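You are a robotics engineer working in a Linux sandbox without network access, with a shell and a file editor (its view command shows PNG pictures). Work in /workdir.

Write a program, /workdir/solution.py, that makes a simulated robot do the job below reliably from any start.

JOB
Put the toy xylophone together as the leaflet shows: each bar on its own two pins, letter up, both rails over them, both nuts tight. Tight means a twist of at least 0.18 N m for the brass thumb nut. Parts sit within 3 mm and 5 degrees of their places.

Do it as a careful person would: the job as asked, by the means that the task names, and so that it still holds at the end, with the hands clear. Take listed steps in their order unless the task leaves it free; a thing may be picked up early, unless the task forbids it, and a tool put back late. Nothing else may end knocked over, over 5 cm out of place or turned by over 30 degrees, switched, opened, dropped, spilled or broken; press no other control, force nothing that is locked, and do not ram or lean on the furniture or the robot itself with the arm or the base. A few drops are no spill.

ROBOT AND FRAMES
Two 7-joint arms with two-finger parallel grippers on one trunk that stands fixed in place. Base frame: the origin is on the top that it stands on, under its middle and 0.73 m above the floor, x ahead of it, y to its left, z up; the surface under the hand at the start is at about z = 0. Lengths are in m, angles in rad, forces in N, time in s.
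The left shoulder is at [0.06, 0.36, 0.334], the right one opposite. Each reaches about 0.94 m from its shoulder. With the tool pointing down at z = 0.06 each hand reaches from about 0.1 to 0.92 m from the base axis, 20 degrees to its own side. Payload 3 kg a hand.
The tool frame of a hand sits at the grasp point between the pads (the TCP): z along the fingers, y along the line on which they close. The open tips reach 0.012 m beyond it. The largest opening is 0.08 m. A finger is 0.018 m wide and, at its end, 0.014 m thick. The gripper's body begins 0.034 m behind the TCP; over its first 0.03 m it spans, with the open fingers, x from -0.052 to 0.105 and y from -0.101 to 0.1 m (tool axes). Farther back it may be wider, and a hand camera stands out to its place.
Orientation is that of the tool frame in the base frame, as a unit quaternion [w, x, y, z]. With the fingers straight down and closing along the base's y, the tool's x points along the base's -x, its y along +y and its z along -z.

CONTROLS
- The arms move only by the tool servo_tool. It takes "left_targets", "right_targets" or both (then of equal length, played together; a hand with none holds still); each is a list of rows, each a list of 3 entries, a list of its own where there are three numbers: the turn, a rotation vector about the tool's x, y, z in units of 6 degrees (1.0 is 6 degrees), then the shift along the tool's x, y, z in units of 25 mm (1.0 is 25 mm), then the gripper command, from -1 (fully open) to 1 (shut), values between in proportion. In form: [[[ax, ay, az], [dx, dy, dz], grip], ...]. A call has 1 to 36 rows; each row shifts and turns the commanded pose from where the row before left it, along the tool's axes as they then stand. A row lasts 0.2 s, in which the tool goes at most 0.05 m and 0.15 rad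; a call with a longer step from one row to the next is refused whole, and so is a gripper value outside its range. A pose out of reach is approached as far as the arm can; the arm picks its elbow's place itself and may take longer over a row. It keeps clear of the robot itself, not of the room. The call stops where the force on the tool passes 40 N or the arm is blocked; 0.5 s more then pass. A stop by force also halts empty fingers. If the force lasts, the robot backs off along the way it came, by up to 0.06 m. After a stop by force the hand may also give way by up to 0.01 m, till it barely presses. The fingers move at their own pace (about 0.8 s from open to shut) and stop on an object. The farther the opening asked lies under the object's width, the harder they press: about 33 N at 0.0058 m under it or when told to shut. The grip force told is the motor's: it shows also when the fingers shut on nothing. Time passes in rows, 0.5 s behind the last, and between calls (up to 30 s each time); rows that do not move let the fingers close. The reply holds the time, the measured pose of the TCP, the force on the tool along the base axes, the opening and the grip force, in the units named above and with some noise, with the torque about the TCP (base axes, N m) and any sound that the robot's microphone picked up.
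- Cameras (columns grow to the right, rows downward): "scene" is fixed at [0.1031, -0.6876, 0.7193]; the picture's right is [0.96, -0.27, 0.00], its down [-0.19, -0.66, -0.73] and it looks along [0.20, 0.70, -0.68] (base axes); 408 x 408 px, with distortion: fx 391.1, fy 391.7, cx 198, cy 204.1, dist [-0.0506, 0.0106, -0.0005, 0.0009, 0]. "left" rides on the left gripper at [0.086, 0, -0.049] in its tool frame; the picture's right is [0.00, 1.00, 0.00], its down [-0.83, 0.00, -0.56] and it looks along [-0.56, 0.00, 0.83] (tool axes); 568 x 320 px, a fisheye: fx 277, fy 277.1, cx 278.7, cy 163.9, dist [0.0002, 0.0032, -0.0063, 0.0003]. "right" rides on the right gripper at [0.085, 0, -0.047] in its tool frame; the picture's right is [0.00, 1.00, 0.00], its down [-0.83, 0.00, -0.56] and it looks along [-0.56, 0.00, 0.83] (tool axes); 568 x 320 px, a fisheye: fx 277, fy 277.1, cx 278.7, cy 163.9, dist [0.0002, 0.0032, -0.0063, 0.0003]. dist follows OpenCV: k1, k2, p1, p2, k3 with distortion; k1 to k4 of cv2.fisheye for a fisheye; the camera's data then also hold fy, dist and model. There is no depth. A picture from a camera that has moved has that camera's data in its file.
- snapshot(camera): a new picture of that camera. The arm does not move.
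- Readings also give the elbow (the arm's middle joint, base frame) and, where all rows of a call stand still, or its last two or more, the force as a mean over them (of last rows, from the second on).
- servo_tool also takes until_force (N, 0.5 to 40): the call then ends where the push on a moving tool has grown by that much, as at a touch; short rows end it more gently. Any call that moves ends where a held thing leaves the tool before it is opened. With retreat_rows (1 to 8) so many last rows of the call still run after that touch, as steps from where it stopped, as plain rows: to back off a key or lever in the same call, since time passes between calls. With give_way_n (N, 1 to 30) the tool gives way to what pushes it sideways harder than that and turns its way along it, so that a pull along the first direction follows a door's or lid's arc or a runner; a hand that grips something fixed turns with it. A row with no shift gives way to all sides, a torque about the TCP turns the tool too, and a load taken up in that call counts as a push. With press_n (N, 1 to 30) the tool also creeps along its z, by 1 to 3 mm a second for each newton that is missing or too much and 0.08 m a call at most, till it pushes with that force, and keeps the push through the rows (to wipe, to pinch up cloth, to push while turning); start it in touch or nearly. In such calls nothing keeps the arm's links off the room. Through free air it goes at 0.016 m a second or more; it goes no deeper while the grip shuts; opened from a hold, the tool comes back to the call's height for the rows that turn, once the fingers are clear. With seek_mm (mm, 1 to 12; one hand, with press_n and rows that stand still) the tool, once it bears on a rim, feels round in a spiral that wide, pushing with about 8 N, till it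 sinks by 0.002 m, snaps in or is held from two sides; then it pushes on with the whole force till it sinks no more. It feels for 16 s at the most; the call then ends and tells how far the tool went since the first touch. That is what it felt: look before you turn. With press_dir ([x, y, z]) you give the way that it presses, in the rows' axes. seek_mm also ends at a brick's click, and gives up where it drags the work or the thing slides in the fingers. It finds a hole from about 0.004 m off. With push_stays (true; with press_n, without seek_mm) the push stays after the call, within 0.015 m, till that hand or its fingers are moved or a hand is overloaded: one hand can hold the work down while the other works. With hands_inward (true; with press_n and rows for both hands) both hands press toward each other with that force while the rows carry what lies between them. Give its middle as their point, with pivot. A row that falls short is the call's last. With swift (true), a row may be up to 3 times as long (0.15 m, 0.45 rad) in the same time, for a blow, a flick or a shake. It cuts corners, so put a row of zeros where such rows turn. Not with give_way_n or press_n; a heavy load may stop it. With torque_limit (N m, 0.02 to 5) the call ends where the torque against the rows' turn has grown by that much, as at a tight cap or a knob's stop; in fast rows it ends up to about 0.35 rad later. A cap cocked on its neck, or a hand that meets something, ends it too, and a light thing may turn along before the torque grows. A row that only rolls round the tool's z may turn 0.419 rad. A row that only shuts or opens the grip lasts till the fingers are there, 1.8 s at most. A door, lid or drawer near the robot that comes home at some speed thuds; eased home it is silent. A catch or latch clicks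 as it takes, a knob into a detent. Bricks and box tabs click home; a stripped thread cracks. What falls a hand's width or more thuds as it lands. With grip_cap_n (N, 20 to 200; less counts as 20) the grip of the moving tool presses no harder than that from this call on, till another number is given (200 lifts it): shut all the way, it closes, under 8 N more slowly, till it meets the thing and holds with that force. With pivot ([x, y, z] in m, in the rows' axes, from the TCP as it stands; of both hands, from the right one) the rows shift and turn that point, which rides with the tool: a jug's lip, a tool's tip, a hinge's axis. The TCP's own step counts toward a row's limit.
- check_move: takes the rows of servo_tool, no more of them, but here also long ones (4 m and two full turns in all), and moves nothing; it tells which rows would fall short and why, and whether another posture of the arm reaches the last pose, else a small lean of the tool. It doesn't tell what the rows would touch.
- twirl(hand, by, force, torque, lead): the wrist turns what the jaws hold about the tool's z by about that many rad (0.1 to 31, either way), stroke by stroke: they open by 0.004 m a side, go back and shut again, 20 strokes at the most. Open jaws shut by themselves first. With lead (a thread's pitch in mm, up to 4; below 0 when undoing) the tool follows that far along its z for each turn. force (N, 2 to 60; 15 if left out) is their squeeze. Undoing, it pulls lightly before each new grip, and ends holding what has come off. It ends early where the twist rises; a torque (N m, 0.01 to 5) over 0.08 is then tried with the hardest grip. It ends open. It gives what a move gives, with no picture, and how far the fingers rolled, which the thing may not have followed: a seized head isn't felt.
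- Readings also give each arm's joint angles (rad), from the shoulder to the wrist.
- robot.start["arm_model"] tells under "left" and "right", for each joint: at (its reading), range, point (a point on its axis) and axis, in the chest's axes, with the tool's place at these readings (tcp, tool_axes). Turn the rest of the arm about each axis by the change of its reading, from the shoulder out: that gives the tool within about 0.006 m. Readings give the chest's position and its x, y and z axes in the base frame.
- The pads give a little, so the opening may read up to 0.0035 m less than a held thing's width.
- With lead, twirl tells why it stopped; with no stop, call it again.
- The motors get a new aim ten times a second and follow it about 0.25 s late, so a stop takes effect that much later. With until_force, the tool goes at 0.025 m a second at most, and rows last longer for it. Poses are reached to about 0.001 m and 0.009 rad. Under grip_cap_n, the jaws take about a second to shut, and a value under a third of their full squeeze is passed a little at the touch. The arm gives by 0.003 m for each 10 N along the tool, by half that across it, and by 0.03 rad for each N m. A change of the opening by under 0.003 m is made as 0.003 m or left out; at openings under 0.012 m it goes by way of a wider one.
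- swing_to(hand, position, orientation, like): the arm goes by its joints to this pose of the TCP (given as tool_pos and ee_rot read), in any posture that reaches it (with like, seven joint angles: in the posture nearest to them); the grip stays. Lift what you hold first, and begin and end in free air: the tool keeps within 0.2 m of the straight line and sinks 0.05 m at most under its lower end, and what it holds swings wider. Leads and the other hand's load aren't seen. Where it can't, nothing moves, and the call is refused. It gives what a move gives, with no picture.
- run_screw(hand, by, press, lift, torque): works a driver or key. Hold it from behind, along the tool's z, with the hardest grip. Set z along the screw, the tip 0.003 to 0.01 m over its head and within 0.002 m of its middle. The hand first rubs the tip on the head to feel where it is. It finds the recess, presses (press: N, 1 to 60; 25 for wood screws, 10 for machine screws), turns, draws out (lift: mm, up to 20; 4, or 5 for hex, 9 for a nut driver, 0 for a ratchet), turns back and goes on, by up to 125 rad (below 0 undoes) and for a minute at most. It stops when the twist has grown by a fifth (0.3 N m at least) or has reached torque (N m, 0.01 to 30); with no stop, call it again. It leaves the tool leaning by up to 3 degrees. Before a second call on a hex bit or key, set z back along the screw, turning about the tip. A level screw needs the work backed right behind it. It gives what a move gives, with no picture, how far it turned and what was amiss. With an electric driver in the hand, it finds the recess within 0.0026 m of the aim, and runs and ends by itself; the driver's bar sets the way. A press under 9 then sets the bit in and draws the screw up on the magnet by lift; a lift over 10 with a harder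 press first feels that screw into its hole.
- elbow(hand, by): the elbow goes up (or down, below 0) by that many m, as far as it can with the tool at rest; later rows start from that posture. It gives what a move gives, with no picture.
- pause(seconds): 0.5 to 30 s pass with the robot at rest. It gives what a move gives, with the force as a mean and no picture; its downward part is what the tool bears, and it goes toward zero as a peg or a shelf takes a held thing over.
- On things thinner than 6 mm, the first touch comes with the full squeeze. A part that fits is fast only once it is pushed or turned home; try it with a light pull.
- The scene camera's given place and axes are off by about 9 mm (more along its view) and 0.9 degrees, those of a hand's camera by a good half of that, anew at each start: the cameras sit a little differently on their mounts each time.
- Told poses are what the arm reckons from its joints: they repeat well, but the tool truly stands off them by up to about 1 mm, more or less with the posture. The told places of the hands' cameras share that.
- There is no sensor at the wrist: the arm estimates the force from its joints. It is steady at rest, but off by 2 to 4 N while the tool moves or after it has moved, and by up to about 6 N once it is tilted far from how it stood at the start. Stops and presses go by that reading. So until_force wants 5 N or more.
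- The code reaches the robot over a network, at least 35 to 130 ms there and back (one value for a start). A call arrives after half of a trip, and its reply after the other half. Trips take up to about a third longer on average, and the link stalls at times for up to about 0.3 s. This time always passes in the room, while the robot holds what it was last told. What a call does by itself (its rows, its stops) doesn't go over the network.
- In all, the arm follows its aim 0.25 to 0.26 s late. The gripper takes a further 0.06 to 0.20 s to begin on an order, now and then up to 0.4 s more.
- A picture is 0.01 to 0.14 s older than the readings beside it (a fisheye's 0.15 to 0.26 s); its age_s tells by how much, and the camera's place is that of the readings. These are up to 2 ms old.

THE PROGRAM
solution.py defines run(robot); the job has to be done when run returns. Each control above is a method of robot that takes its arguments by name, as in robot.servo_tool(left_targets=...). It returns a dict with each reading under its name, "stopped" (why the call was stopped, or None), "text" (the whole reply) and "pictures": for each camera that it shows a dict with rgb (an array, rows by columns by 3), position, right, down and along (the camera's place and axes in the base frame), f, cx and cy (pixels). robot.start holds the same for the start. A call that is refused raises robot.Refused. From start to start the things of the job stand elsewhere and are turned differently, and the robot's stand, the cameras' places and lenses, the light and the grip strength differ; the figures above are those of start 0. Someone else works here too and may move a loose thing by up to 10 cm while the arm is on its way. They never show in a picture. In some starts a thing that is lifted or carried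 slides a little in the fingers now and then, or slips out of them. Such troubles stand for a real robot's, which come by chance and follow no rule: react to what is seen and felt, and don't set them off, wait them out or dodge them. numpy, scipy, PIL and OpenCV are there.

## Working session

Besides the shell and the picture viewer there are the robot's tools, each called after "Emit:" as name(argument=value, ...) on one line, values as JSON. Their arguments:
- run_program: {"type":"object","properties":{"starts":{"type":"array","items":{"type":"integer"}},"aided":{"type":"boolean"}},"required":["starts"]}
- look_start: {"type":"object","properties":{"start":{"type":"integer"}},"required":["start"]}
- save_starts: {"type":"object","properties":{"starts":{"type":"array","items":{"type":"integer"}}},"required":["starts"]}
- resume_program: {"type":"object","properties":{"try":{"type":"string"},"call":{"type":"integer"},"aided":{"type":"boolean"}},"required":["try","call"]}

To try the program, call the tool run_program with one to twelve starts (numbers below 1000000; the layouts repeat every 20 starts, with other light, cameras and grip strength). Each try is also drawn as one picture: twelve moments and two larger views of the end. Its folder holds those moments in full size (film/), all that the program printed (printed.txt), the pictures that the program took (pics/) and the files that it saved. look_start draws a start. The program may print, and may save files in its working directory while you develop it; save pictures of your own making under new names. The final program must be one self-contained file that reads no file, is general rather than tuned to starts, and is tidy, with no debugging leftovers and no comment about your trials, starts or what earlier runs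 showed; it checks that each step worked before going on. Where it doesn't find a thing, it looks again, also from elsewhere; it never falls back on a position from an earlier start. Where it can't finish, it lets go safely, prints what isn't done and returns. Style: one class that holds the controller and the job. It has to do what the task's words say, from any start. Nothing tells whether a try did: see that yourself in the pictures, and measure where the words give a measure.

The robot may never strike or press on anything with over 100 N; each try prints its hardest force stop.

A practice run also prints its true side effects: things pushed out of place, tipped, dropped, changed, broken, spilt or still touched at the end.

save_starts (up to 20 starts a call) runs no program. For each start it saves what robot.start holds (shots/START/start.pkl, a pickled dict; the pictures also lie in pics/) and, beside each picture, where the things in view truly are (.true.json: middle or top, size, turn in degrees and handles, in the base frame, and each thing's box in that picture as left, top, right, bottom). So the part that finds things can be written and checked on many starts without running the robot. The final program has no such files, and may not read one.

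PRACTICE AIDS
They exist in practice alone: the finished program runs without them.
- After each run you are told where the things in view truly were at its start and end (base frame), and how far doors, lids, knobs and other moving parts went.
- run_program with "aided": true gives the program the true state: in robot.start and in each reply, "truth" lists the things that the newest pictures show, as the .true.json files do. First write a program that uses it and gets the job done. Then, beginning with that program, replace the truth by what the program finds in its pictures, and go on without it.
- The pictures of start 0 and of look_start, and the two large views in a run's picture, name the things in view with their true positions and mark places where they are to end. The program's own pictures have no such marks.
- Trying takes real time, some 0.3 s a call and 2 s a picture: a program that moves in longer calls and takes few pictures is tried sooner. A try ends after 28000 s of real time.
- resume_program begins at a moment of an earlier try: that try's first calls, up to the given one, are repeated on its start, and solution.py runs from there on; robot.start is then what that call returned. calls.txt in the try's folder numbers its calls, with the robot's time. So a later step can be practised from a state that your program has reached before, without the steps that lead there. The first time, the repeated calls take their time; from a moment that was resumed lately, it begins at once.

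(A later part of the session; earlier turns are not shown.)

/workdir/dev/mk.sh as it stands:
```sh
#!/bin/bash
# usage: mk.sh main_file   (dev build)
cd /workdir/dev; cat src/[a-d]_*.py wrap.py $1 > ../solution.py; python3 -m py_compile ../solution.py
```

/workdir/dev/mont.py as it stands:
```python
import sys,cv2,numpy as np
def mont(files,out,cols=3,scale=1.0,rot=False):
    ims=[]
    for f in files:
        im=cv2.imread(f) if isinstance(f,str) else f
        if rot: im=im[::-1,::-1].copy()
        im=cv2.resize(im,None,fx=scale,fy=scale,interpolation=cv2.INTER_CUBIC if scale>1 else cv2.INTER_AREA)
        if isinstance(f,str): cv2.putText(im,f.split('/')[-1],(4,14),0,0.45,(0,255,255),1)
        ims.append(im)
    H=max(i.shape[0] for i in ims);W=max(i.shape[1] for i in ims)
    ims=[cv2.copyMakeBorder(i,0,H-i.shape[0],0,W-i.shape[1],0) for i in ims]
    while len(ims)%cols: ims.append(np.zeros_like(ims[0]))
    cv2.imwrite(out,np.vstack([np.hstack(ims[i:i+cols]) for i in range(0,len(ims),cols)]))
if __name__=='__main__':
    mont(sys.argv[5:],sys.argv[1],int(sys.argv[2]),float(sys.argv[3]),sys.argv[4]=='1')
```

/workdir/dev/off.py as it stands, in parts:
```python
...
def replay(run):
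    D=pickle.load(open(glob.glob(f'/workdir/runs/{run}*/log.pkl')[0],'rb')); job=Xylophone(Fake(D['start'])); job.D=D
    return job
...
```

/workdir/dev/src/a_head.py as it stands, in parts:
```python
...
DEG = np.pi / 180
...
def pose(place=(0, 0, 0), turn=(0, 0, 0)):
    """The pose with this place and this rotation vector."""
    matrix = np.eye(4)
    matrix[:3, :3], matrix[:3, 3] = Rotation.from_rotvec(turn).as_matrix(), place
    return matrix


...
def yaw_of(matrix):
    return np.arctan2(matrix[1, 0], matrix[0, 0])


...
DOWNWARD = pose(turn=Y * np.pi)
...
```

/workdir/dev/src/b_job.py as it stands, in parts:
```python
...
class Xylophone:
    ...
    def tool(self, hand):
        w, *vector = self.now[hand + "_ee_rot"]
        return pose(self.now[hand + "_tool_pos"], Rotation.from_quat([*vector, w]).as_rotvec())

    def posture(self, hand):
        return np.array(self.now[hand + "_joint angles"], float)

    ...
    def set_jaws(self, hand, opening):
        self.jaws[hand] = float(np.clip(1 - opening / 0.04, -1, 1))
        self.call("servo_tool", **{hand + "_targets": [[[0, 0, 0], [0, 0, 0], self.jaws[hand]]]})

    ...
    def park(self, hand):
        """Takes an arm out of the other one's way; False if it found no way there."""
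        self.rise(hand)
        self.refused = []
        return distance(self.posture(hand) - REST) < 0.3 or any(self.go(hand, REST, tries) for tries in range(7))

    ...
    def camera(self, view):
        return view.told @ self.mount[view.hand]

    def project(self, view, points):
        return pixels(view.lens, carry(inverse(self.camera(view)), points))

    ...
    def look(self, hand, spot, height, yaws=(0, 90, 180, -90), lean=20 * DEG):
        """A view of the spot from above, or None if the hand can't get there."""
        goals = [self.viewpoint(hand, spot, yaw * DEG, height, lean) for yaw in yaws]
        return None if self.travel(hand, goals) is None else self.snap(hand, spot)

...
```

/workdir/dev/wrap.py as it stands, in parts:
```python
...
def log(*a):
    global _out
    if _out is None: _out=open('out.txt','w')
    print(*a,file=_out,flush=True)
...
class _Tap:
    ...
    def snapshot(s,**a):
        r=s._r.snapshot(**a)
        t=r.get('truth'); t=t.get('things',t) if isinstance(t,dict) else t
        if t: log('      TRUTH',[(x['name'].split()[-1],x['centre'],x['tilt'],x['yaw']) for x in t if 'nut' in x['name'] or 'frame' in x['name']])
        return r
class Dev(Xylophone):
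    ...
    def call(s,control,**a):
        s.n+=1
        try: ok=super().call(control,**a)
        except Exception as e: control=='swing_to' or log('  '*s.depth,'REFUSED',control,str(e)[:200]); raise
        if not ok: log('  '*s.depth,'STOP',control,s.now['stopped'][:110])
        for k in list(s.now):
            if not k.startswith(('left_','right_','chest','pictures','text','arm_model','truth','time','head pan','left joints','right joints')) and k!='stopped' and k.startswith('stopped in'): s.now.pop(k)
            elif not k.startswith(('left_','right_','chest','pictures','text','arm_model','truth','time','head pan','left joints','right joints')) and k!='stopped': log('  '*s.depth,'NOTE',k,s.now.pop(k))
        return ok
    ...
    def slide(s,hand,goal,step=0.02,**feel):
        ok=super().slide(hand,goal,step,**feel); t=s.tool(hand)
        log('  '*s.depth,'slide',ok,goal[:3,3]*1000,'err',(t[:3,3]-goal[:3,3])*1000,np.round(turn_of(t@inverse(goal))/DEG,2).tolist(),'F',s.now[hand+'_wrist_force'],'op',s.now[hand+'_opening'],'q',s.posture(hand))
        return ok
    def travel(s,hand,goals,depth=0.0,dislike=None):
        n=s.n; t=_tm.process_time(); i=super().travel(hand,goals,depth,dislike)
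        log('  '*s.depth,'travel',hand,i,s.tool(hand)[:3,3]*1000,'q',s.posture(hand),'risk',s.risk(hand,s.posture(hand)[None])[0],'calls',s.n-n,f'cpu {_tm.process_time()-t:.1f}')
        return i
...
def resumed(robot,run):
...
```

View /workdir/runs/013_start11/film.png

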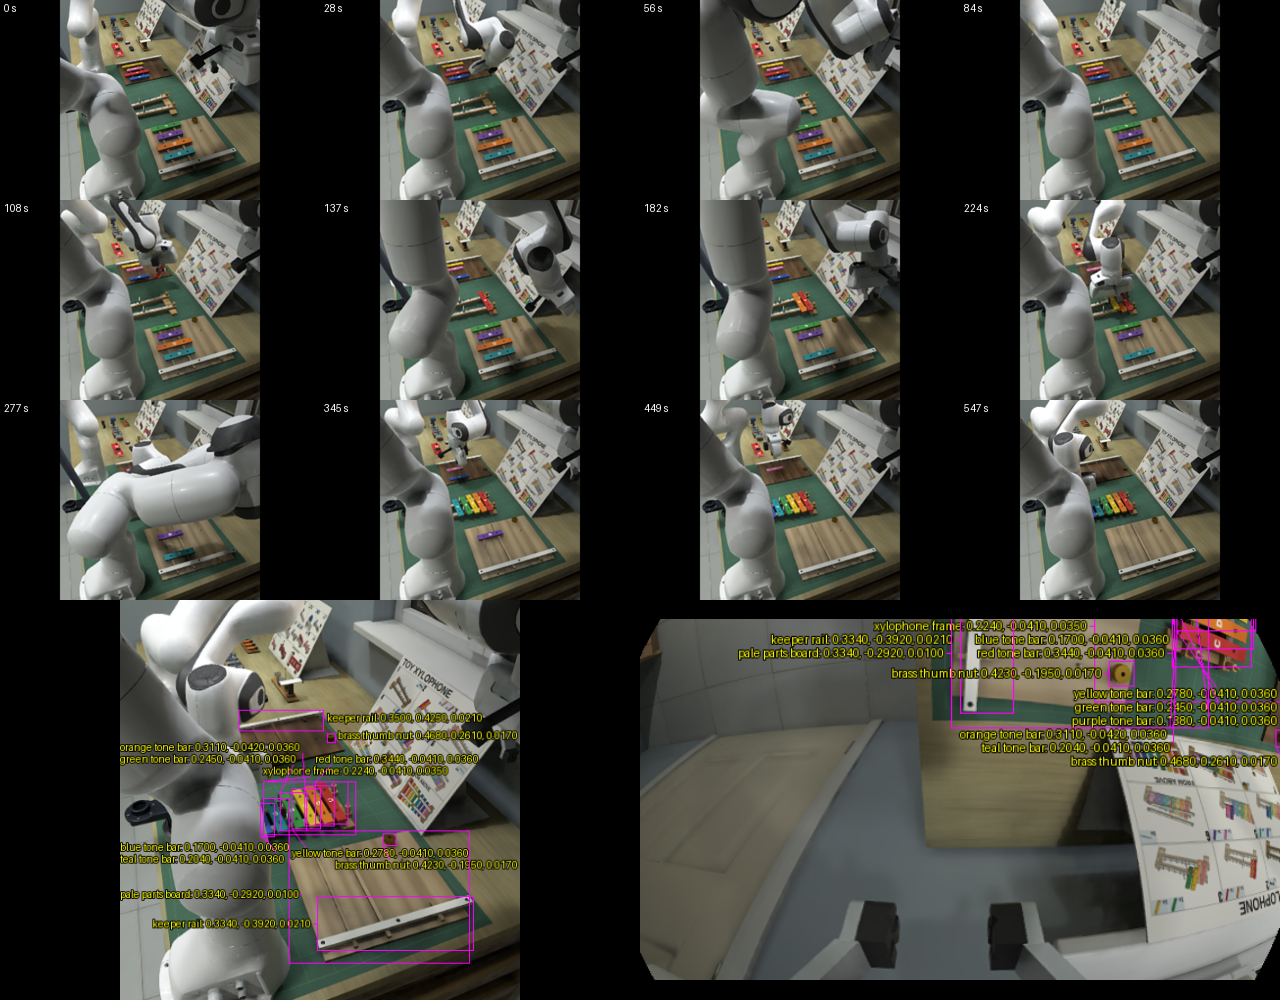

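```bash
cd /workdir/dev; cat off.py | head -60; ls ../runs/013_start11 ../runs/013_start11/film | head -40; grep -v "NOTE\|TRUTH" ../runs/013_start8/out.txt | awk '/shut on nothing/{f=1} f' | cut -c1-220 | grep -v "fit#.*nut 0\.[0-6]" | sed -n '36,80p'
```

```text
import sys,pickle,time,glob; sys.path.insert(0,'/workdir/dev')
import numpy as np
src=''.join(open(f).read() for f in sorted(glob.glob('/workdir/dev/src/[a-d]_*.py')))
exec(compile(src,'sol','exec'))
from mont import mont
np.set_printoptions(precision=2,suppress=True,linewidth=200)
class Fake:
    Refused=RuntimeError
    def __init__(s,start): s.start=start
def old_views(job,L):
    V=[]
    for tag,c,r in L[1:]:
        job.now.update(r['state']); lens=r['pictures'][c]
        V.append(Record(tag=tag,hand=c,lens=lens,told=job.told_camera(lens),tool=job.tool(c),fingers=placed(finger_solids(0.08),job.tool(c))))
    return V
def draw(job,view,subjects,scale=2,reach=2):
    im=cv2.resize(view.lens['rgb'][...,::-1],None,fx=scale,fy=scale,interpolation=cv2.INTER_CUBIC)
    for s in subjects:
        e=job.edges(s,view,reach)
        if e:
            for u,k,o in zip(e.spots,e.strength,e.offsets):
                cv2.circle(im,tuple(((u+.5)*scale-.5).round().astype(int)),1 if scale>1.6 else 0,(0,255,0) if k>0 and abs(o)<1.2 else (0,0,255),-1)
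    return im
def replay(run):
    D=pickle.load(open(glob.glob(f'/workdir/runs/{run}*/log.pkl')[0],'rb')); job=Xylophone(Fake(D['start'])); job.D=D
    return job
def named(job,name): return [p for p in [job.frame,job.leaflet]+job.bars+job.rails+job.nuts if p.name==name][0]
def setup(job,k,after=True):
    f=job.D['fits'][k]; job.mount=dict(f['mount']); job.frame.pose=f['frame']
    job.frame.solids=make_frame().solids+[s for s in f['solids'] if s.trust<1]
    V=[job.D['views'][i] for i in f['views']]; job.load={h:None for h in SIDES}
    for v in V: v.fingers=placed(finger_solids(v.opening),v.tool)
    if f['load']: p=named(job,f['load'][0]); p.in_hand=f['load'][1]; job.load[V[0].hand]=p
    s=named(job,f['name']); s.pose=f['after' if after else 'before']
    return s,V,f
def show(run,groups,scale=1.5,cols=2,out='/tmp/a.png'):
    job=replay(run); ims=[]
    for g in groups:
        im=None
        for k in np.atleast_1d(g):
            s,V,f=setup(job,k); v=V[0]
            if im is None: im=cv2.resize(v.lens['rgb'][...,::-1],None,fx=scale,fy=scale,interpolation=cv2.INTER_CUBIC); y=16
            e=job.edges(s,v,2)
            if e:
                for u,kk,o in zip(e.spots,e.strength,e.offsets): cv2.circle(im,tuple(((u+.5)*scale-.5).round().astype(int)),1,(0,255,0) if kk>0 and abs(o)<1.5 else (0,0,255),-1)
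            cv2.putText(im,f"#{k} {s.name} {f['support']:.2f}",(4,y),0,0.5,(0,255,255),1); y+=16
        ims.append(im)
    mont(ims,out,cols,1)
../runs/013_start11:
calls.txt
film
film.png
log.pkl
out.txt
pics
printed.txt
solution.py

../runs/013_start11/film:
00_0s.png
01_28s.png
02_56s.png
03_84s.png
04_108s.png
05_137s.png
06_182s.png
07_224s.png
08_277s.png
09_345s.png
10_449s.png
11_547s.png
   fit#241 v100 thumb nut 0.73 [400.2   2.4  13.1] r[ -0.  160.2 -25.5] d [1.1 1.1 0. ] r[ 17.9 -17.9  -0. ] 
   fit#245 v100 thumb nut 0.94 [402.8  -0.1  10.5] r[-45.7   2.7  94.6] d [-0.9 -1.4  1.5] r[-28.   -9.9  -1.1] 
   fit#246 v100 thumb nut 0.94 [402.8  -0.1  10.6] r[-47.7  13.3 117.5] d [-1.3 -0.5  1.2] r[-10.6  -1.4  -0.2] 
   fit#247 v100 thumb nut 0.95 [402.8  -0.   10.5] r[-48.5  23.6 139.1] d [-1.4  0.3  1.1] r[ 8.1 -0.9  0.1] 
   fit#248 v100 thumb nut 0.93 [402.9   0.1  10.5] r[-48.1  35.5 161.3] d [-1.1  1.1  1.3] r[25.1 -7.7  0.8] 
   fit#249 v100 thumb nut 0.75 [403.    1.4  10. ] r[  38.7  -29.7 -152.7] d [-0.7  0.7  1. ] r[ 29.1 -18.9   1.2] 
<measure True
NUT [402.8  -0.   10.5] r[-48.5  23.6 139.1] 40.782791307221146
>pick thumb nut t=961.3 n=588
   travel right 0 [401.6   0.9 115.2] q [0.7 0.2 0.1 2.4 0.1 0.5 1.4] risk [0.1] calls 2 cpu 1.8
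   fit#266 v103 thumb nut 0.86 [403.    0.2   9.8] r[-48.1  23.6 139.2] d [ 0.5 -0.3 -0.5] r[ 0.  -0.3  0. ] 
   slide True [402.    1.1  54.6] err [ 0.2  0.2 -0.1] [0.02, 0.37, 0.14] F [0.5, -0.6, 0.9] op 0.0387 q [0.7 0.4 0.1 2.4 0.1 0.4 1.4]
   fit#267 v104 thumb nut 0.83 [403.5   0.9  10.5] r[-48.1  23.8 139.4] d [-0.5 -0.8  0.6] r[ 0.1 -0.   0.3] 
   STOP servo_tool stopped in row 9 (right hand): the force on the tool changed by as much as was asked; the commanded pose now l
   slide False [402.6   1.8  20.3] err [0.2 0.2 3.1] [0.06, 0.26, -0.13] F [0.8, -1.5, 2.4] op 0.0387 q [0.7 0.5 0.1 2.4 0.1 0.3 1.4]
   slide True [402.8   2.  115. ] err [-0.5 -1.2 -0.2] [0.05, -0.51, 0.09] F [0.0, -2.3, -1.6] op 0.0387 q [0.7 0.2 0.1 2.4 0.1 0.5 1.4]
<pick None
>pick thumb nut t=985.1 n=601
   travel left 0 [402.7   2.2 114.6] q [ 0.6  0.3  0.2  2.3 -0.1  0.6  0.1] risk [0.] calls 2 cpu 1.8
   fit#268 v105 thumb nut 0.92 [402.8   0.2  10.3] r[-48.   23.8 139.4] d [ 0.3  0.9 -0.2] r[ 0. -0.  0.] 
   slide True [401.9   1.1  55. ] err [-0.2  0.2  0.1] [-0.07, -0.22, 0.09] F [-2.4, -2.4, 1.5] op 0.0391 q [ 0.6  0.4  0.2  2.3 -0.1  0.5  0.2]
   fit#269 v106 thumb nut 0.75 [402.8   0.   11.1] r[-48.   23.7 139.2] d [-0.6  0.3  0.6] r[ 0.  -0.  -0.3] 
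   STOP servo_tool stopped in row 9 (left hand): the force on the tool changed by as much as was asked; the commanded pose now li
   slide False [401.8   0.9  20.8] err [0.2 0.5 2.9] [-0.33, 0.44, -0.18] F [1.8, -0.8, 0.4] op 0.0391 q [ 0.6  0.5  0.2  2.3 -0.2  0.4  0.2]
   slide True [402.2   0.6 115. ] err [-0.5  0.4 -0.8] [0.02, -0.25, -0.12] F [1.2, -1.1, -2.6] op 0.025 q [ 0.6  0.3  0.2  2.3 -0.1  0.6  0.1]
<pick left
>set_down left t=1004.7 n=614
   travel left 0 [342.4  61.  223.9] q [ 0.5 -0.1  0.2  2.5  0.3  1.1  0.6] risk [0.] calls 2 cpu 0.6
   travel left 0 [376.2  32.4 115.6] q [0.5 0.4 0.1 2.2 0.4 1.1 0.4] risk [0.2] calls 2 cpu 1.9
   slide True [376.5  32.5  33.8] err [ 0.  -0.2 -0.7] [-0.04, 0.06, -0.11] F [0.3, -1.8, -1.4] op 0.025 q [0.5 0.6 0.1 2.1 0.4 1.  0.4]
   STOP servo_tool stopped in row 8 (left hand): the force on the tool changed by as much as was asked; the commanded pose now li
   slide False [376.5  32.5  17.8] err [0.3 0.  3.6] [-0.04, 0.06, -0.11] F [0.3, -0.2, 0.7] op 0.025 q [0.5 0.6 0.1 2.1 0.4 1.  0.4]
   slide True [376.8  32.5 115. ] err [-1.   0.1 -0.5] [-0.0, -0.11, -0.0] F [-0.6, -0.3, 0.3] op 0.032 q [0.5 0.4 0.1 2.2 0.4 1.1 0.4]
<set_down None
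>measure thumb nut t=1024.2 n=624
   travel left 1 [372.   33.5 124.5] q [-0.7  0.9  1.4  2.5 -1.2  1.  -2.7] risk [0.] calls 3 cpu 0.5
   travel left 0 [374.2  32.2 124.6] q [-0.7  0.9  1.4  2.5 -1.2  1.   1.2] risk [0.] calls 2 cpu 0.5
   travel left 1 [374.   31.5 124.2] q [-0.7  1.   1.4  2.4 -1.2  1.   0.5] risk [0.] calls 1 cpu 0.5
   fit#270 v108 thumb nut 0.94 [371.   31.9   8.7] r[-1.3  0.5  0. ] d [ 0.  -0.2 -1. ] r[-1.3  0.5  0. ] 
   fit#271 v108 thumb nut 0.81 [370.6  32.6  14.8] r[ -0.  173.1 -10.7] d [ 0.4  0.5 -0.1] r[ 7.  -6.6 -0. ] 
   fit#272 v108 thumb nut 0.95 [370.9  31.9   8.7] r[-1.2  1.5  0.7] d [ 2.3 -0.2 -0.2] r[ -1.4 -39.5   0.2] 
   fit#273 v108 thumb nut 0.95 [370.9  31.8   8.7] r[-1.5  1.9 30.9] d [ 2.1 -0.2 -0.3] r[ -1.2 -38.8   0.5] 
   fit#274 v108 thumb nut 0.95 [370.9  31.8   8.7] r[-1.6  2.3 60.8] d [ 2.1 -0.1 -0.4] r[ -0.5 -38.4   0.7] 
   fit#275 v108 thumb nut 0.95 [371.   31.8   8.7] r[-1.7  2.6 90.2] d [ 2.   0.  -0.4] r[  0.5 -38.3   0.4] 
   fit#276 v108 thumb nut 0.95 [371.1  31.8   8.7] r[ -1.9   2.2 120.3] d [ 2.1  0.1 -0.4] r[  0.6 -38.7   0.6] 
```

```bash
cd /workdir/dev; python3 - <<'E'
import re
s=open('wrap.py').read()
s=s.replace("'head pan','left joints','right joints'))","'head pan','left joints','right joints','stops so far'))")
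open('wrap.py','w').write(s)
E
cat > m4.py <<'E'
def main(job):
    hand='left'; job.park('right'); job.set_jaws(hand,0.024)
    q=np.array([-0.2,1.,1.5,2.6,-1.3,1.,-2.4])
    first=True
    for x,y,yaw in [(0.104,-0.041,90),(0.104,-0.061,90),(0.104,-0.041,-90),(0.104,0.0,90),(0.104,0.041,90),(0.114,-0.041,90),(0.124,-0.041,90),(0.09,-0.041,90),(0.124,0,90)]:
        goal=pose([x,y,0.115],Z*yaw*DEG)@DOWNWARD
        i=job.travel(hand,[goal],0.06)
        if i is None: log('NO',x,y,yaw); continue
        r=job.robot.check_move(left_targets=[[[0,0,0],[0,0,0.2],job.jaws[hand]]]*18)
        log('CHECK',x,y,yaw,job.posture(hand),r['text'][:420] if first else r['text'][:300])
        if first: log({k:v for k,v in r.items() if k not in('text','pictures')})
        first=False
    v=job.look(hand,np.array([0.05,0,0.02]),0.2,(180,)); v=job.look(hand,np.array([0.05,0,0.02]),0.2,(90,)); v=job.look(hand,np.array([0.05,0,0.02]),0.2,(-90,))
E
./mk.sh m4.py
```

```text
(no output)
```

Emit:
run_program(starts=[11])

```text
start 11: the program ran to its end; ended at 45 s after 35 calls; force stops 0; side effects: none; picture: runs/014_start11/film.png
truly, at the start (base frame, m): xylophone frame middle [0.224, -0.041, 0.035], turned 180.0 degrees; blue tone bar middle [0.293, 0.225, 0.021], turned -90.0 degrees; red tone bar middle [0.293, 0.275, 0.021], turned -90.0 degrees; pink tone bar middle [0.293, 0.325, 0.021], turned -90.0 degrees; yellow tone bar middle [0.293, 0.375, 0.021], turned -90.0 degrees; keeper rail middle [0.35, 0.425, 0.021], turned 0.0 degrees; green tone bar middle [0.287, -0.19, 0.021], turned -93.0 degrees; purple tone bar middle [0.285, -0.239, 0.021], turned -93.0 degrees; orange tone bar middle [0.282, -0.289, 0.021], turned -93.0 degrees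; teal tone bar middle [0.279, -0.339, 0.021], turned -93.0 degrees; keeper rail middle [0.334, -0.392, 0.021], turned -3.0 degrees; brass thumb nut middle [0.468, 0.261, 0.017], turned -152.0 degrees; brass thumb nut middle [0.423, -0.195, 0.017], turned 121.0 degrees; xylophone leaflet middle [0.608, 0.008, 0.133], turned -91.0 degrees; pale parts board middle [0.334, -0.292, 0.01], turned -93.0 degrees; window sash middle [0.852, -0.043, 0.685], turned to 0.0 degrees (shut 0.0, open 80.0)
truly, at the end (base frame, m): xylophone frame middle [0.224, -0.041, 0.035], turned 180.0 degrees; blue tone bar middle [0.293, 0.225, 0.021], turned -90.0 degrees; red tone bar middle [0.293, 0.275, 0.021], turned -90.0 degrees; pink tone bar middle [0.293, 0.325, 0.021], turned -90.0 degrees; yellow tone bar middle [0.293, 0.375, 0.021], turned -90.0 degrees; keeper rail middle [0.35, 0.425, 0.021], turned 0.0 degrees; green tone bar middle [0.287, -0.19, 0.021], turned -93.0 degrees; purple tone bar middle [0.285, -0.239, 0.021], turned -93.0 degrees; orange tone bar middle [0.282, -0.289, 0.021], turned -93.0 degrees; teal tone bar middle [0.279, -0.339, 0.021], turned -93.0 degrees; keeper rail middle [0.334, -0.392, 0.021], turned -3.0 degrees; brass thumb nut middle [0.468, 0.261, 0.017], turned -152.0 degrees; brass thumb nut middle [0.423, -0.195, 0.017], turned 121.0 degrees; pale parts board middle [0.334, -0.292, 0.01], turned -93.0 degrees
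truly, parts that move: window sash turns from 0 (shut) to 80 (open) degrees: 0 at the start, 0 to 0 on the way, 0 at the end
done: [] t 44.8 calls 27 pics 2 cpu 3
```

```bash
cd /workdir/dev; grep -v NOTE ../runs/014_start11/out.txt | cut -c1-700; ls ../runs/014_start11/pics; python3 - <<'E'
import cv2,glob
from mont import mont
ims=[cv2.imread(f) for f in sorted(glob.glob('/workdir/runs/014_start11/pics/*left.png'))][-2:]
ims.append(cv2.resize(cv2.imread('/workdir/runs/014_start11/film/00_0s.png'),None,fx=1,fy=1))
cv2.imwrite('/tmp/b.png',ims[-1]); mont(ims[:2],'/tmp/a.png',2,1)
E
```

```text
 travel left 0 [104.2 -41.  115.2] q [-0.2  1.1  1.5  2.6 -1.4  1.1 -2.4] risk [0.5] calls 3 cpu 0.2
CHECK 0.104 -0.041 90 [-0.2  1.1  1.5  2.6 -1.4  1.1 -2.4] left hand would fall short: row 12, 13, 14, 15, 16, 17, 18 (row 12: the arm would meet the robot's body; short by 0.005 m and 0.0 rad; no clear posture reaches the last pose from here; it does with the tool turned by [0.192, 0.192, 0.0] rad about the base axes)
{'stopped': None, 'left hand would fall short': "row 12, 13, 14, 15, 16, 17, 18 (row 12: the arm would meet the robot's body; short by 0.005 m and 0.0 rad; no clear posture reaches the last pose from here; it does with the tool turned by [0.192, 0.192, 0.0] rad about the base axes)"}
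 travel left 0 [103.9 -60.5 115. ] q [-0.1  1.   1.5  2.5 -1.3  1.1 -2.4] risk [0.2] calls 1 cpu 0.2
CHECK 0.104 -0.061 90 [-0.1  1.   1.5  2.5 -1.3  1.1 -2.4] every row is in reach
 travel left 0 [104.2 -41.1 114.5] q [-0.2  1.   1.5  2.6 -1.3  1.1  0.8] risk [0.5] calls 2 cpu 0.2
CHECK 0.104 -0.041 -90 [-0.2  1.   1.5  2.6 -1.3  1.1  0.8] left hand would fall short: row 12, 13, 14, 15, 16, 17, 18 (row 12: the arm would meet the robot's body; short by 0.004 m and 0.0 rad; no clear posture reaches the last pose from here; it does with the tool turned by [0.192, 0.192, 0.0] rad about the base axes)
 travel left None [104.2 -41.1 114.5] q [-0.2  1.   1.5  2.6 -1.3  1.1  0.8] risk [0.5] calls 0 cpu 0.2
NO 0.104 0.0 90
 travel left 0 [103.9  41.2 114.7] q [-1.  -0.3  2.3  2.4 -2.6 -0.5 -0.7] risk [2.1] calls 3 cpu 0.2
CHECK 0.104 0.041 90 [-1.  -0.3  2.3  2.4 -2.6 -0.5 -0.7] left hand would fall short: row 12, 13, 14, 15, 16, 17, 18 (row 12: the arm would meet the robot's body; short by 0.005 m and 0.0 rad; no clear posture reaches the last pose from here; it does with the tool turned by [-0.262, 0.0, 0.0] rad about the base axes)
 travel left 0 [113.9 -40.6 115. ] q [-0.2  1.1  1.5  2.6 -1.4  1.1 -2.4] risk [0.4] calls 3 cpu 0.2
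CHECK 0.114 -0.041 90 [-0.2  1.1  1.5  2.6 -1.4  1.1 -2.4] left hand would fall short: row 13, 14, 15, 16, 17, 18 (row 13: the arm would meet the robot's body; short by 0.005 m and 0.0 rad; no clear posture reaches the last pose from here; it does with the tool turned by [0.0, 0.262, 0.0] rad about the base axes)
 travel left 0 [124.5 -41.2 114.8] q [-0.2  1.   1.5  2.6 -1.3  1.1 -2.4] risk [0.2] calls 1 cpu 0.2
CHECK 0.124 -0.041 90 [-0.2  1.   1.5  2.6 -1.3  1.1 -2.4] every row is in reach
 travel left 0 [ 89.2 -41.  114.6] q [-0.1  1.   1.5  2.6 -1.3  1.1 -2.3] risk [0.8] calls 1 cpu 0.2
CHECK 0.09 -0.041 90 [-0.1  1.   1.5  2.6 -1.3  1.1 -2.3] left hand would fall short: row 12, 13, 14, 15, 16, 17, 18 (row 12: the arm would meet the robot's body; short by 0.005 m and 0.0 rad; no clear posture reaches the last pose from here; it does with the tool turned by [0.192, 0.192, 0.0] rad about the base axes)
 travel left 0 [123.8   0.2 115.1] q [-0.4  1.1  1.5  2.7 -1.4  1.1 -2.4] risk [0.7] calls 1 cpu 0.2
CHECK 0.124 0 90 [-0.4  1.1  1.5  2.7 -1.4  1.1 -2.4] left hand would fall short: row 12, 13, 14, 15, 16, 17, 18 (row 12: the arm would meet the robot's body; short by 0.004 m and 0.0 rad; no clear posture reaches the last pose from here; it does with the tool turned by [-0.192, 0.192, 0.0] rad about the base axes)
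 travel left None [123.8   0.2 115.1] q [-0.4  1.1  1.5  2.7 -1.4  1.1 -2.4] risk [0.7] calls 0 cpu 0.2
 travel left 0 [ 49.8  30.4 144.3] q [ 0.5 -0.1  0.8  2.7 -2.3 -0.2 -1. ] risk [1.2] calls 3 cpu 0.3
 travel left 0 [ 50.6 -30.2 144.4] q [ 0.1  1.   1.5  2.4 -0.9  1.3  0.7] risk [0.9] calls 3 cpu 0.2
000_left.json
000_left.png
000_right.json
000_right.png
000_scene.json
000_scene.png
036_left.json
036_left.png
042_left.json
042_left.png
```

View /tmp/a.png

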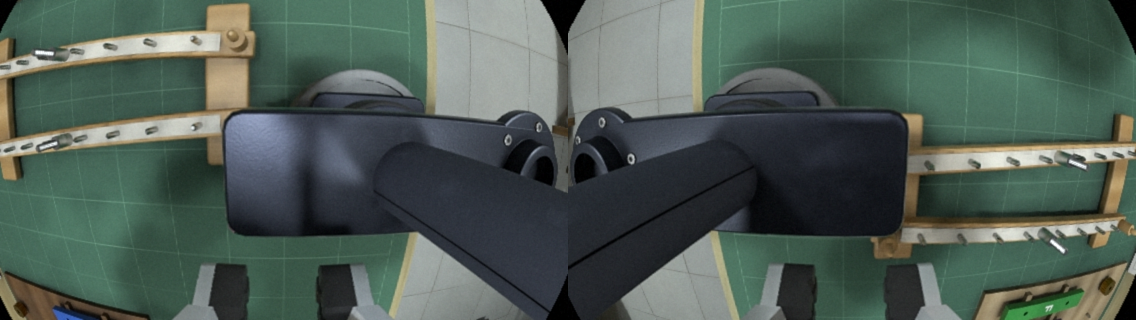

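```bash
cd /workdir/dev; cat > t10.py <<'E'
from off import *
from scipy.optimize import least_squares
job=replay('014_start11'); V=job.D['views']
def tri(a,b):
    r=least_squares(lambda p: np.r_[job.project(V[0],p)-a,job.project(V[1],p)-b],[0.05,0,0.05]); return r.x*1000,r.fun
print(tri([226,110],[907-568,236])); print(tri([228,235],[908-568,113]))
print('mast front',tri([374,185],[758-568,180]))
print([job.camera(v)[:3,3] for v in V])
E
python3 t10.py; python3 - <<'E'
import cv2
im=cv2.imread('/workdir/runs/013_start11/film/11_547s.png'); print(im.shape)
import glob
print(glob.glob('/workdir/runs/013_start5/film/*')[:2])
E
```

```text
(array([ 74.49, -28.57, 109.24]), array([-7.97,  0.12, -8.96, -0.87]))
(array([ 74.05,  26.54, 111.32]), array([-3.24,  0.25, -2.86, -0.1 ]))
mast front (array([ 13.12,   0.26, 117.55]), array([-4.85, -0.53, -4.84,  0.41]))
[array([ 0.05, -0.03,  0.22]), array([0.05, 0.03, 0.22])]
(400, 640, 3)
['/workdir/runs/013_start5/film/08_625s.png', '/workdir/runs/013_start5/film/04_178s.png']
```

```bash
cd /workdir/dev; cat > m5.py <<'E'
def state(job,hand,tag,pic=True):
    job.call('pause',seconds=0.6); t=job.tool(hand)
    log(tag,'t',job.now['time'],t[:3,3]*1000,'yaw',round(yaw_of(t)/DEG,2),'F',job.now[hand+'_wrist_force'],'T',job.now[hand+'_wrist_torque'],job.now[hand+'_opening'],job.now[hand+'_grasp_force'],'q7',job.posture(hand)[6])
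    if pic: job.robot.snapshot(camera=hand)
def roll(job,hand,deg,n=1,**feel):
    job.call('servo_tool',**{hand+'_targets':[[[0,0,deg/6/n],[0,0,0],1.0]]*n},**feel); log('   ',job.now['text'][:0],'T',job.now[hand+'_wrist_torque'],'F',job.now[hand+'_wrist_force'])
def main(job):
    job=resumed(job.robot._r,'013_start8'); hand='left'
    state(job,hand,'open'); job.set_jaws(hand,0); state(job,hand,'shut')
    for k in range(8):
        roll(job,hand,4); state(job,hand,f'A{k}',k%2)
    job.set_jaws(hand,0.035); state(job,hand,'open'); job.set_jaws(hand,0); state(job,hand,'shut',0)
    job.call('servo_tool',**{hand+'_targets':[[[0,0,0],[0,0,0],1.0]]*5},press_n=15,push_stays=True); state(job,hand,'pressed')
    for k in range(10):
        roll(job,hand,4,2,press_n=15,push_stays=True); state(job,hand,f'B{k}',k%2)
    job.set_jaws(hand,0.035); state(job,hand,'open')
E
./mk.sh m5.py
```

```text
(no output)
```

Emit:
resume_program(try="013_start8", call=513, aided=true)

```text
start 8: the program crashed; ended at 828 s after 0 calls; force stops 1, the hardest at 40 N; side effects: none; picture: runs/015_start8/film.png
truly, at the start (base frame, m): xylophone frame middle [0.275, 0.002, 0.035], turned -93.0 degrees; blue tone bar middle [0.292, 0.225, 0.021], turned -90.0 degrees; red tone bar middle [0.292, 0.275, 0.021], turned -90.0 degrees; pink tone bar middle [0.292, 0.325, 0.021], turned -90.0 degrees; yellow tone bar middle [0.292, 0.375, 0.021], turned -90.0 degrees; keeper rail middle [0.35, 0.425, 0.021], turned 0.0 degrees; green tone bar middle [0.293, -0.222, 0.021], turned -91.0 degrees; purple tone bar middle [0.291, -0.272, 0.021], turned -91.0 degrees; orange tone bar middle [0.29, -0.322, 0.021], turned -91.0 degrees; teal tone bar middle [0.289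, -0.372, 0.021], turned -91.0 degrees; keeper rail middle [0.345, -0.423, 0.021], turned -1.0 degrees; brass thumb nut middle [0.479, 0.311, 0.017], turned -45.0 degrees; brass thumb nut middle [0.504, -0.244, 0.011], turned 160.0 degrees; xylophone leaflet middle [0.604, 0.001, 0.133], turned -90.0 degrees; pale parts board middle [0.343, -0.323, 0.01], turned -91.0 degrees
truly, at the end (base frame, m): xylophone frame middle [0.276, -0.001, 0.035], turned -104.0 degrees; blue tone bar middle [0.264, -0.053, 0.036], turned -105.0 degrees; red tone bar middle [0.305, 0.115, 0.036], turned -104.0 degrees; pink tone bar middle [0.248, -0.118, 0.036], turned -104.0 degrees; yellow tone bar middle [0.289, 0.05, 0.036], turned -104.0 degrees; keeper rail middle [0.242, 0.006, 0.053], turned -101.0 degrees; green tone bar middle [0.295, -0.208, 0.021], turned -90.0 degrees; purple tone bar middle [0.256, -0.086, 0.036], turned -104.0 degrees; orange tone bar middle [0.298, 0.083, 0.036], turned -104.0 degrees; teal tone bar middle [0.271, -0.021, 0.036], turned -104.0 degrees; keeper rail middle [0.31, -0.01, 0.053], turned -107.0 degrees; brass thumb nut middle [0.242, 0.007, 0.066], turned -130.0 degrees; brass thumb nut middle [0.504, -0.244, 0.011], turned 160.0 degrees; dark parts board middle [0.345, 0.325, 0.01], turned -90.0 degrees; xylophone leaflet middle [0.604, 0.001, 0.133], turned -90.0 degrees; pale parts board middle [0.343, -0.323, 0.01], turned -91.0 degrees
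Traceback (most recent call last):
  File "solution.py", line 1227, in run
    job=Dev(robot)
  File "solution.py", line 1181, in __init__
    super().__init__(_Tap(robot)); s.views=[]; s.fits=[]; s.n=0; s.depth=0; s.truth={}
    ~~~~~~~~~~~~~~~~^^^^^^^^^^^^^
  File "solution.py", line 470, in __init__
    self.camera_in_tool = {hand: inverse(self.tool(hand)) @ self.told_camera(self.now["pictures"][hand])
                                                                             ~~~~~~~~~~~~~~~~~~~~^^^^^^
KeyError: 'left'
```

```bash
cd /workdir/dev; grep -v "NOTE\|TRUTH" ../runs/013_start8/out.txt | awk '/>put_on green/{f=1} />put_on teal/{f=0} f' | cut -c1-200 | head -40
python3 - <<'E'
s=open('wrap.py').read()
s=s.replace("    job=Dev(robot)\n","    job=resumed(robot,RESUME) if 'RESUME' in globals() else Dev(robot)\n")
s=s.replace("        if t: log(","        s.truth=t\n        if t: log(")
open('wrap.py','w').write(s)
s=open('m5.py').read()
s=s.replace("""    job=resumed(job.robot._r,'013_start8'); hand='left'
    state(job,hand,'open');""","""    hand='left'; state(job,hand,'open')
    c=[x['centre'] for x in job.robot.truth if 'nut' in x['name'] and x['centre'][2]>0.05][0]; t=job.tool(hand); t[:2,3]=c[:2]; job.slide(hand,t,step=0.002)
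    state(job,hand,'open');""")
open('m5.py','w').write("RESUME='013_start8'\n"+s)
E
./mk.sh m5.py
```

```text
>put_on green bar t=226.5 n=168
  >pick green bar t=226.5 n=168
     travel right 1 [ 290.  -222.1  115.2] q [-0.5  0.3  1.3  2.6  2.5 -0.5 -1.9] risk [1.1] calls 3 cpu 0.5
     fit#80 v30 green bar 0.88 [ 293.5 -218.4   20.7] r[ -0.3  -0.1 178.3] d [-3.  -4.   0.7] r[0.1 0.1 0.2] 
     slide True [ 293.5 -218.4   65.7] err [-0.1  0.2 -0.6] [-0.23, 0.23, -0.1] F [0.0, -1.5, 2.2] op 0.038 q [-0.2  0.4  0.9  2.7  2.2 -0.4 -1.5]
     fit#81 v31 green bar 0.96 [ 293.1 -218.1   20.3] r[  0.1  -0.  178.2] d [ 0.4 -0.3 -0.4] r[-0.  -0.  -0.1] 
     slide True [ 293.1 -218.1   30.3] err [-0.4 -0.8 -0.2] [-0.22, 0.35, 0.1] F [0.6, -1.1, 0.1] op 0.038 q [ 0.1  0.4  0.7  2.7  2.  -0.3 -1.3]
     STOP servo_tool stopped in row 5 (right hand): the held thing left the tool; the commanded pose is now the measured one
     slide False [ 292.7 -218.9  115. ] err [  0.3   0.4 -37.7] [-0.24, -0.57, 0.11] F [1.8, -0.5, -2.3] op 0.0 q [-0.3  0.4  1.   2.7  2.3 -0.4 -1.6]
     slide True [ 292.9 -218.7  115. ] err [-0.5  0.3  0.3] [-0.12, -0.23, -0.0] F [-0.2, 0.5, 0.0] op 0.031 q [-0.5  0.3  1.3  2.6  2.5 -0.5 -1.8]
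  <pick None
  >pick green bar t=251.4 n=185
     travel right 0 [ 292.3 -218.2  115. ] q [-0.5  0.3  1.2  2.6  2.5 -0.5 -1.8] risk [1.2] calls 1 cpu 0.4
     fit#82 v32 green bar 0.09 [ 292.7 -217.3   67.1] r[ 0.1 -0.3 -1.7] d [-0.3  1.2 -0.2] r[ 0.  -0.1 -0.1] 
    >locate green bar t=254.9 n=189
       travel right 0 [ 302.1 -218.3  264.8] q [-0.7 -1.   1.   2.7  0.8  1.7 -0.3] risk [0.1] calls 3 cpu 0.5
       fit#83 v33 green bar 0.96 [ 285.7 -217.4   20.8] r[-0.1 -0.  13.3] d [ 0.7 -0.1  0.3] r[-0.1 -0.  -1.7] 
      >measure green bar t=261.8 n=194
         travel right None [ 302.4 -218.4  264.8] q [-0.7 -1.   1.   2.7  0.8  1.7 -0.3] risk [0.1] calls 0 cpu 0.4
         travel right None [ 302.4 -218.4  264.8] q [-0.7 -1.   1.   2.7  0.8  1.7 -0.3] risk [0.1] calls 0 cpu 0.5
         travel right 0 [ 294.4 -199.8  161.9] q [-0.4 -1.3  1.4  3.   1.3  1.4  1.7] risk [1.7] calls 2 cpu 0.5
         travel right 0 [ 303.4 -227.   161.6] q [-0.5 -1.2  1.3  3.   1.3  1.2 -3. ] risk [2.1] calls 3 cpu 0.5
         fit#84 v34 green bar 0.85 [ 287.3 -217.9   19.6] r[-0.4  0.4 13.1] d [ 3.6 -0.3 -1. ] r[-0.4  2.3 -0.3] 
         fit#85 v34 green bar 0.85 [ 287.2 -217.9   19.6] r[ 1.3  0.6 13.1] d [ 3.5 -0.7 -0.7] r[-28.7   2.1  -1. ] 
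         fit#86 v34 green bar 0.85 [ 287.3 -217.9   19.6] r[-2.2  0.2 13.1] d [ 3.6  0.3 -1. ] r[27.8  2.3  0.2] 
         fit#87 v34 green bar 0.86 [ 287.2 -217.9   19.7] r[ 2.9  0.8 13.1] d [ 3.5 -1.  -0.3] r[-57.    1.9  -1.6] 
         fit#88 v34 green bar 0.62 [ 288.  -216.9   21.7] r[-25.6  -2.8  12.8] d [ 4.6 -0.6  1. ] r[34.3  1.8  1.1] 
         fit#89 v34 green bar 0.43 [ 288.4 -220.1   28.1] r[71.4  8.2 11.3] d [4.4 7.5 2.7] r[-18.3  -0.1  -1.9] 
         fit#90 v34 green bar 0.85 [ 287.2 -217.9   19.6] r[-0.4  0.4 13.1] d [ 6.9 -0.3 -1. ] r[-0.3  2.2 -0.4] 
         fit#91 v34 green bar 0.86 [ 287.2 -217.9   19.6] r[ 1.3  0.6 13.1] d [ 6.9 -0.7 -0.8] r[-28.7   2.1  -1. ] 
         fit#92 v34 green bar 0.85 [ 287.2 -217.9   19.5] r[-2.1  0.2 13.1] d [ 7.   0.3 -1.1] r[27.9  2.3  0.3] 
         fit#93 v34 green bar 0.85 [ 287.2 -217.9   19.7] r[ 3.   0.8 13.1] d [ 6.9 -1.  -0.3] r[-56.9   1.9  -1.6] 
         fit#94 v34 green bar 0.63 [ 287.9 -216.9   21.7] r[-25.5  -2.8  12.8] d [ 8.  -0.6  1. ] r[34.4  1.8  1. ] 
         fit#95 v34 green bar 0.41 [ 288.2 -220.2   28.1] r[71.4  8.1 11.3] d [7.6 7.5 2.7] r[-18.3  -0.1  -1.9] 
         fit#96 v34 green bar 0.85 [ 287.3 -217.9   19.6] r[-0.5  0.4 13.1] d [ 0.1 -0.3 -1. ] r[-0.4  2.3 -0.4] 
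         fit#97 v34 green bar 0.86 [ 287.3 -217.9   19.6] r[ 1.2  0.6 13.1] d [ 0.1 -0.7 -0.7] r[-28.7   2.2  -1. ] 
         fit#98 v34 green bar 0.87 [ 287.4 -217.9   19.6] r[-2.4  0.2 13.1] d [ 0.2  0.3 -1. ] r[27.7  2.3  0.2] 
         fit#99 v34 green bar 0.86 [ 287.3 -217.9   19.7] r[ 3.   0.8 13.1] d [ 0.1 -0.9 -0.3] r[-57.    1.9  -1.6] 
         fit#100 v34 green bar 0.63 [ 288.1 -216.9   21.7] r[-25.6  -2.7  12.8] d [ 1.2 -0.6  1. ] r[34.3  1.8  1.1] 
         fit#101 v34 green bar 0.43 [ 288.5 -220.1   28.1] r[71.4  8.2 11.3] d [1.1 7.5 2.7] r[-18.3  -0.1  -1.9] 
```

Emit:
resume_program(try="013_start8", call=513, aided=true)

```text
start 8: the program ran to its end; ended at 882 s after 64 calls; force stops 1, the hardest at 40 N; side effects: xylo rail1 is still touched; xylo nut1 is still touched; picture: runs/016_start8/film.png
truly, at the start (base frame, m): xylophone frame middle [0.275, 0.002, 0.035], turned -93.0 degrees; blue tone bar middle [0.292, 0.225, 0.021], turned -90.0 degrees; red tone bar middle [0.292, 0.275, 0.021], turned -90.0 degrees; pink tone bar middle [0.292, 0.325, 0.021], turned -90.0 degrees; yellow tone bar middle [0.292, 0.375, 0.021], turned -90.0 degrees; keeper rail middle [0.35, 0.425, 0.021], turned 0.0 degrees; green tone bar middle [0.293, -0.222, 0.021], turned -91.0 degrees; purple tone bar middle [0.291, -0.272, 0.021], turned -91.0 degrees; orange tone bar middle [0.29, -0.322, 0.021], turned -91.0 degrees; teal tone bar middle [0.289, -0.372, 0.021], turned -91.0 degrees; keeper rail middle [0.345, -0.423, 0.021], turned -1.0 degrees; brass thumb nut middle [0.479, 0.311, 0.017], turned -45.0 degrees; brass thumb nut middle [0.504, -0.244, 0.011], turned 160.0 degrees; xylophone leaflet middle [0.604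, 0.001, 0.133], turned -90.0 degrees; pale parts board middle [0.343, -0.323, 0.01], turned -91.0 degrees
truly, at the end (base frame, m): xylophone frame middle [0.281, -0.002, 0.035], turned -106.0 degrees; blue tone bar middle [0.266, -0.053, 0.036], turned -107.0 degrees; red tone bar middle [0.314, 0.113, 0.036], turned -106.0 degrees; pink tone bar middle [0.248, -0.117, 0.036], turned -106.0 degrees; yellow tone bar middle [0.296, 0.049, 0.036], turned -106.0 degrees; keeper rail middle [0.247, 0.007, 0.053], turned -103.0 degrees; green tone bar middle [0.295, -0.208, 0.021], turned -90.0 degrees; purple tone bar middle [0.257, -0.085, 0.036], turned -107.0 degrees; orange tone bar middle [0.306, 0.081, 0.036], turned -106.0 degrees; teal tone bar middle [0.275, -0.022, 0.036], turned -106.0 degrees; keeper rail middle [0.314, -0.012, 0.053], turned -109.0 degrees; brass thumb nut middle [0.248, 0.007, 0.066], turned -144.0 degrees; brass thumb nut middle [0.504, -0.244, 0.011], turned 160.0 degrees; dark parts board middle [0.345, 0.325, 0.01], turned -90.0 degrees; pale parts board middle [0.343, -0.323, 0.01], turned -91.0 degrees; xylophone leaflet middle [0.604, 0.001, 0.133], turned -90.0 degrees
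done: [] t 882.1 calls 49 pics 0 cpu 1
```

```bash
cd /workdir/dev; grep -v "^    *T \|NOTE" ../runs/016_start8/out.txt | sed "s/, ('nut', \[0.504.*//" | cut -c1-200
```

```text
open t 829.6 [243.3   6.9  79.2] yaw 63.75 F [0.6, -1.3, -1.7] T [-0.18, -0.05, -0.13] 0.0398 0.0 q7 -1.62
      TRUTH [('frame', [0.276, -0.001, 0.035], 0, -104.0), ('nut', [0.242, 0.007, 0.066], 0, -130.0)
 slide True [242.    7.   79.2] err [ 0.3 -0.2  0.6] [0.18, -0.29, 0.0] F [0.0, -1.0, -2.1] op 0.0797 q [-0.8 -0.4  2.   2.7  1.   0.4 -1.6]
open t 832.2 [242.3   6.9  79.7] yaw 63.75 F [0.0, -0.9, -1.8] T [-0.03, -0.14, -0.24] 0.0797 0.1 q7 -1.609
      TRUTH [('frame', [0.276, -0.001, 0.035], 0, -104.0), ('nut', [0.242, 0.007, 0.066], 0, -130.0)
shut t 834.8 [242.1   7.   79.6] yaw 63.75 F [1.4, -1.1, -1.1] T [0.0, -0.03, -0.25] 0.0248 21.7 q7 -1.609
      TRUTH [('frame', [0.276, -0.001, 0.035], 0, -104.0), ('nut', [0.242, 0.007, 0.066], 0, -130.0)
A0 t 836.8 [242.1   7.   79.6] yaw 59.9 F [-0.1, -1.8, 0.0] T [0.11, -0.15, -0.06] 0.0248 22.3 q7 -1.674
A1 t 838.7 [242.    7.   79.6] yaw 55.79 F [-1.6, -0.6, 1.2] T [0.1, -0.28, -0.1] 0.0248 21.3 q7 -1.731
      TRUTH [('frame', [0.276, -0.001, 0.035], 0, -104.0), ('nut', [0.242, 0.007, 0.066], 0, -137.0)
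A2 t 840.8 [242.    7.   79.5] yaw 52.21 F [-1.2, -2.3, 0.2] T [0.32, -0.19, -0.07] 0.0248 22.3 q7 -1.778
A3 t 842.7 [242.1   7.1  79.5] yaw 48.16 F [-0.6, -4.1, -0.2] T [0.26, -0.17, 0.01] 0.025 22.1 q7 -1.843
      TRUTH [('frame', [0.276, -0.001, 0.035], 0, -104.0), ('nut', [0.242, 0.007, 0.066], 0, -141.0)
A4 t 844.8 [241.9   7.   79.5] yaw 44.06 F [-0.6, -1.5, -0.2] T [-0.01, -0.1, -0.14] 0.0254 22.2 q7 -1.897
A5 t 846.7 [242.    7.2  79.4] yaw 39.99 F [1.5, -1.4, 0.3] T [0.28, 0.17, -0.11] 0.0254 21.8 q7 -1.969
      TRUTH [('frame', [0.276, -0.001, 0.035], 0, -104.0), ('nut', [0.242, 0.007, 0.066], 0, -141.0)
A6 t 848.7 [241.9   7.1  79.4] yaw 36.0 F [-1.1, -2.8, -0.4] T [0.37, 0.11, 0.1] 0.0254 21.7 q7 -2.028
A7 t 850.6 [242.    7.2  79.3] yaw 32.06 F [-2.2, -2.1, -1.1] T [0.3, -0.26, 0.11] 0.0252 21.9 q7 -2.08
      TRUTH [('frame', [0.276, -0.001, 0.035], 0, -104.0), ('nut', [0.242, 0.007, 0.066], 0, -141.0)
open t 852.9 [242.1   7.1  79.4] yaw 31.95 F [-2.2, -2.5, -1.6] T [0.27, -0.24, 0.07] 0.0353 0.1 q7 -2.091
      TRUTH [('frame', [0.276, -0.001, 0.035], 0, -104.0), ('nut', [0.242, 0.007, 0.066], 0, -141.0)
shut t 855.3 [242.1   7.1  79.4] yaw 31.95 F [-1.1, -3.0, -1.7] T [0.3, -0.28, 0.05] 0.0254 22.2 q7 -2.091
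pressed t 858.0 [242.    7.2  75. ] yaw 31.8 F [-3.0, 0.7, 14.8] T [0.23, 0.06, 0.18] 0.0254 21.9 q7 -2.114
      TRUTH [('frame', [0.276, -0.001, 0.035], 0, -104.0), ('nut', [0.242, 0.007, 0.066], 0, -141.0)
B0 t 860.3 [242.7   7.3  74.8] yaw 28.03 F [-2.0, 4.7, 14.9] T [-0.11, -0.04, 0.22] 0.025 21.7 q7 -2.173
B1 t 862.4 [242.8   7.4  71.3] yaw 24.02 F [-1.5, 1.2, 11.6] T [0.25, -0.04, 0.17] 0.0252 21.6 q7 -2.241
      TRUTH [('frame', [0.276, -0.001, 0.035], 0, -104.0), ('nut', [0.242, 0.007, 0.066], 0, -141.0)
B2 t 864.6 [242.4   7.1  69.5] yaw 20.99 F [-4.1, -1.5, 15.1] T [0.59, 0.12, 0.65] 0.025 21.9 q7 -2.29
B3 t 866.8 [241.6   6.8  69.5] yaw 16.45 F [-4.8, 0.0, 12.7] T [0.42, 0.18, 0.43] 0.0254 21.9 q7 -2.354
      TRUTH [('frame', [0.276, -0.001, 0.035], 0, -104.0), ('nut', [0.243, 0.007, 0.066], 0, -141.0)
B4 t 869.0 [240.6   6.6  69.5] yaw 12.18 F [-7.0, -1.0, 14.3] T [0.69, -0.05, 0.38] 0.0256 21.9 q7 -2.419
B5 t 871.2 [240.    6.8  69.4] yaw 8.5 F [-10.4, 2.1, 12.4] T [0.59, -0.12, 0.34] 0.0256 21.7 q7 -2.475
      TRUTH [('frame', [0.276, -0.001, 0.035], 0, -104.0), ('nut', [0.243, 0.007, 0.066], 0, -141.0)
B6 t 873.5 [240.3   7.   69.4] yaw 4.37 F [-9.9, 1.3, 15.4] T [0.47, 0.05, 0.26] 0.0256 21.7 q7 -2.536
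B7 t 875.6 [242.    7.1  69.4] yaw 0.24 F [-3.6, 1.7, 13.5] T [0.31, 0.14, 0.12] 0.0254 22.2 q7 -2.608
      TRUTH [('frame', [0.28, -0.002, 0.035], 0, -106.0), ('nut', [0.246, 0.007, 0.066], 0, -143.0)
B8 t 877.9 [241.1   7.5  69.3] yaw -3.55 F [-7.0, 5.0, 15.5] T [0.36, 0.23, 0.12] 0.0252 22.0 q7 -2.663
B9 t 880.0 [240.3   7.7  69.5] yaw -7.22 F [-9.6, 1.2, 15.9] T [0.74, 0.13, 0.31] 0.0248 21.7 q7 -2.721
      TRUTH [('frame', [0.28, -0.002, 0.035], 0, -106.0), ('nut', [0.246, 0.007, 0.066], 0, -143.0)
 STOP servo_tool stopped in row 1 (left hand): the force on the tool passed its limit at 40 N (the readings are from after the 
open t 882.1 [242.2   8.1  69.5] yaw -7.45 F [1.5, 0.8, -0.5] T [0.29, 0.08, -0.23] 0.0256 1.5 q7 -2.716
      TRUTH [('frame', [0.281, -0.002, 0.035], 0, -106.0), ('nut', [0.248, 0.007, 0.066], 0, -144.0)
```

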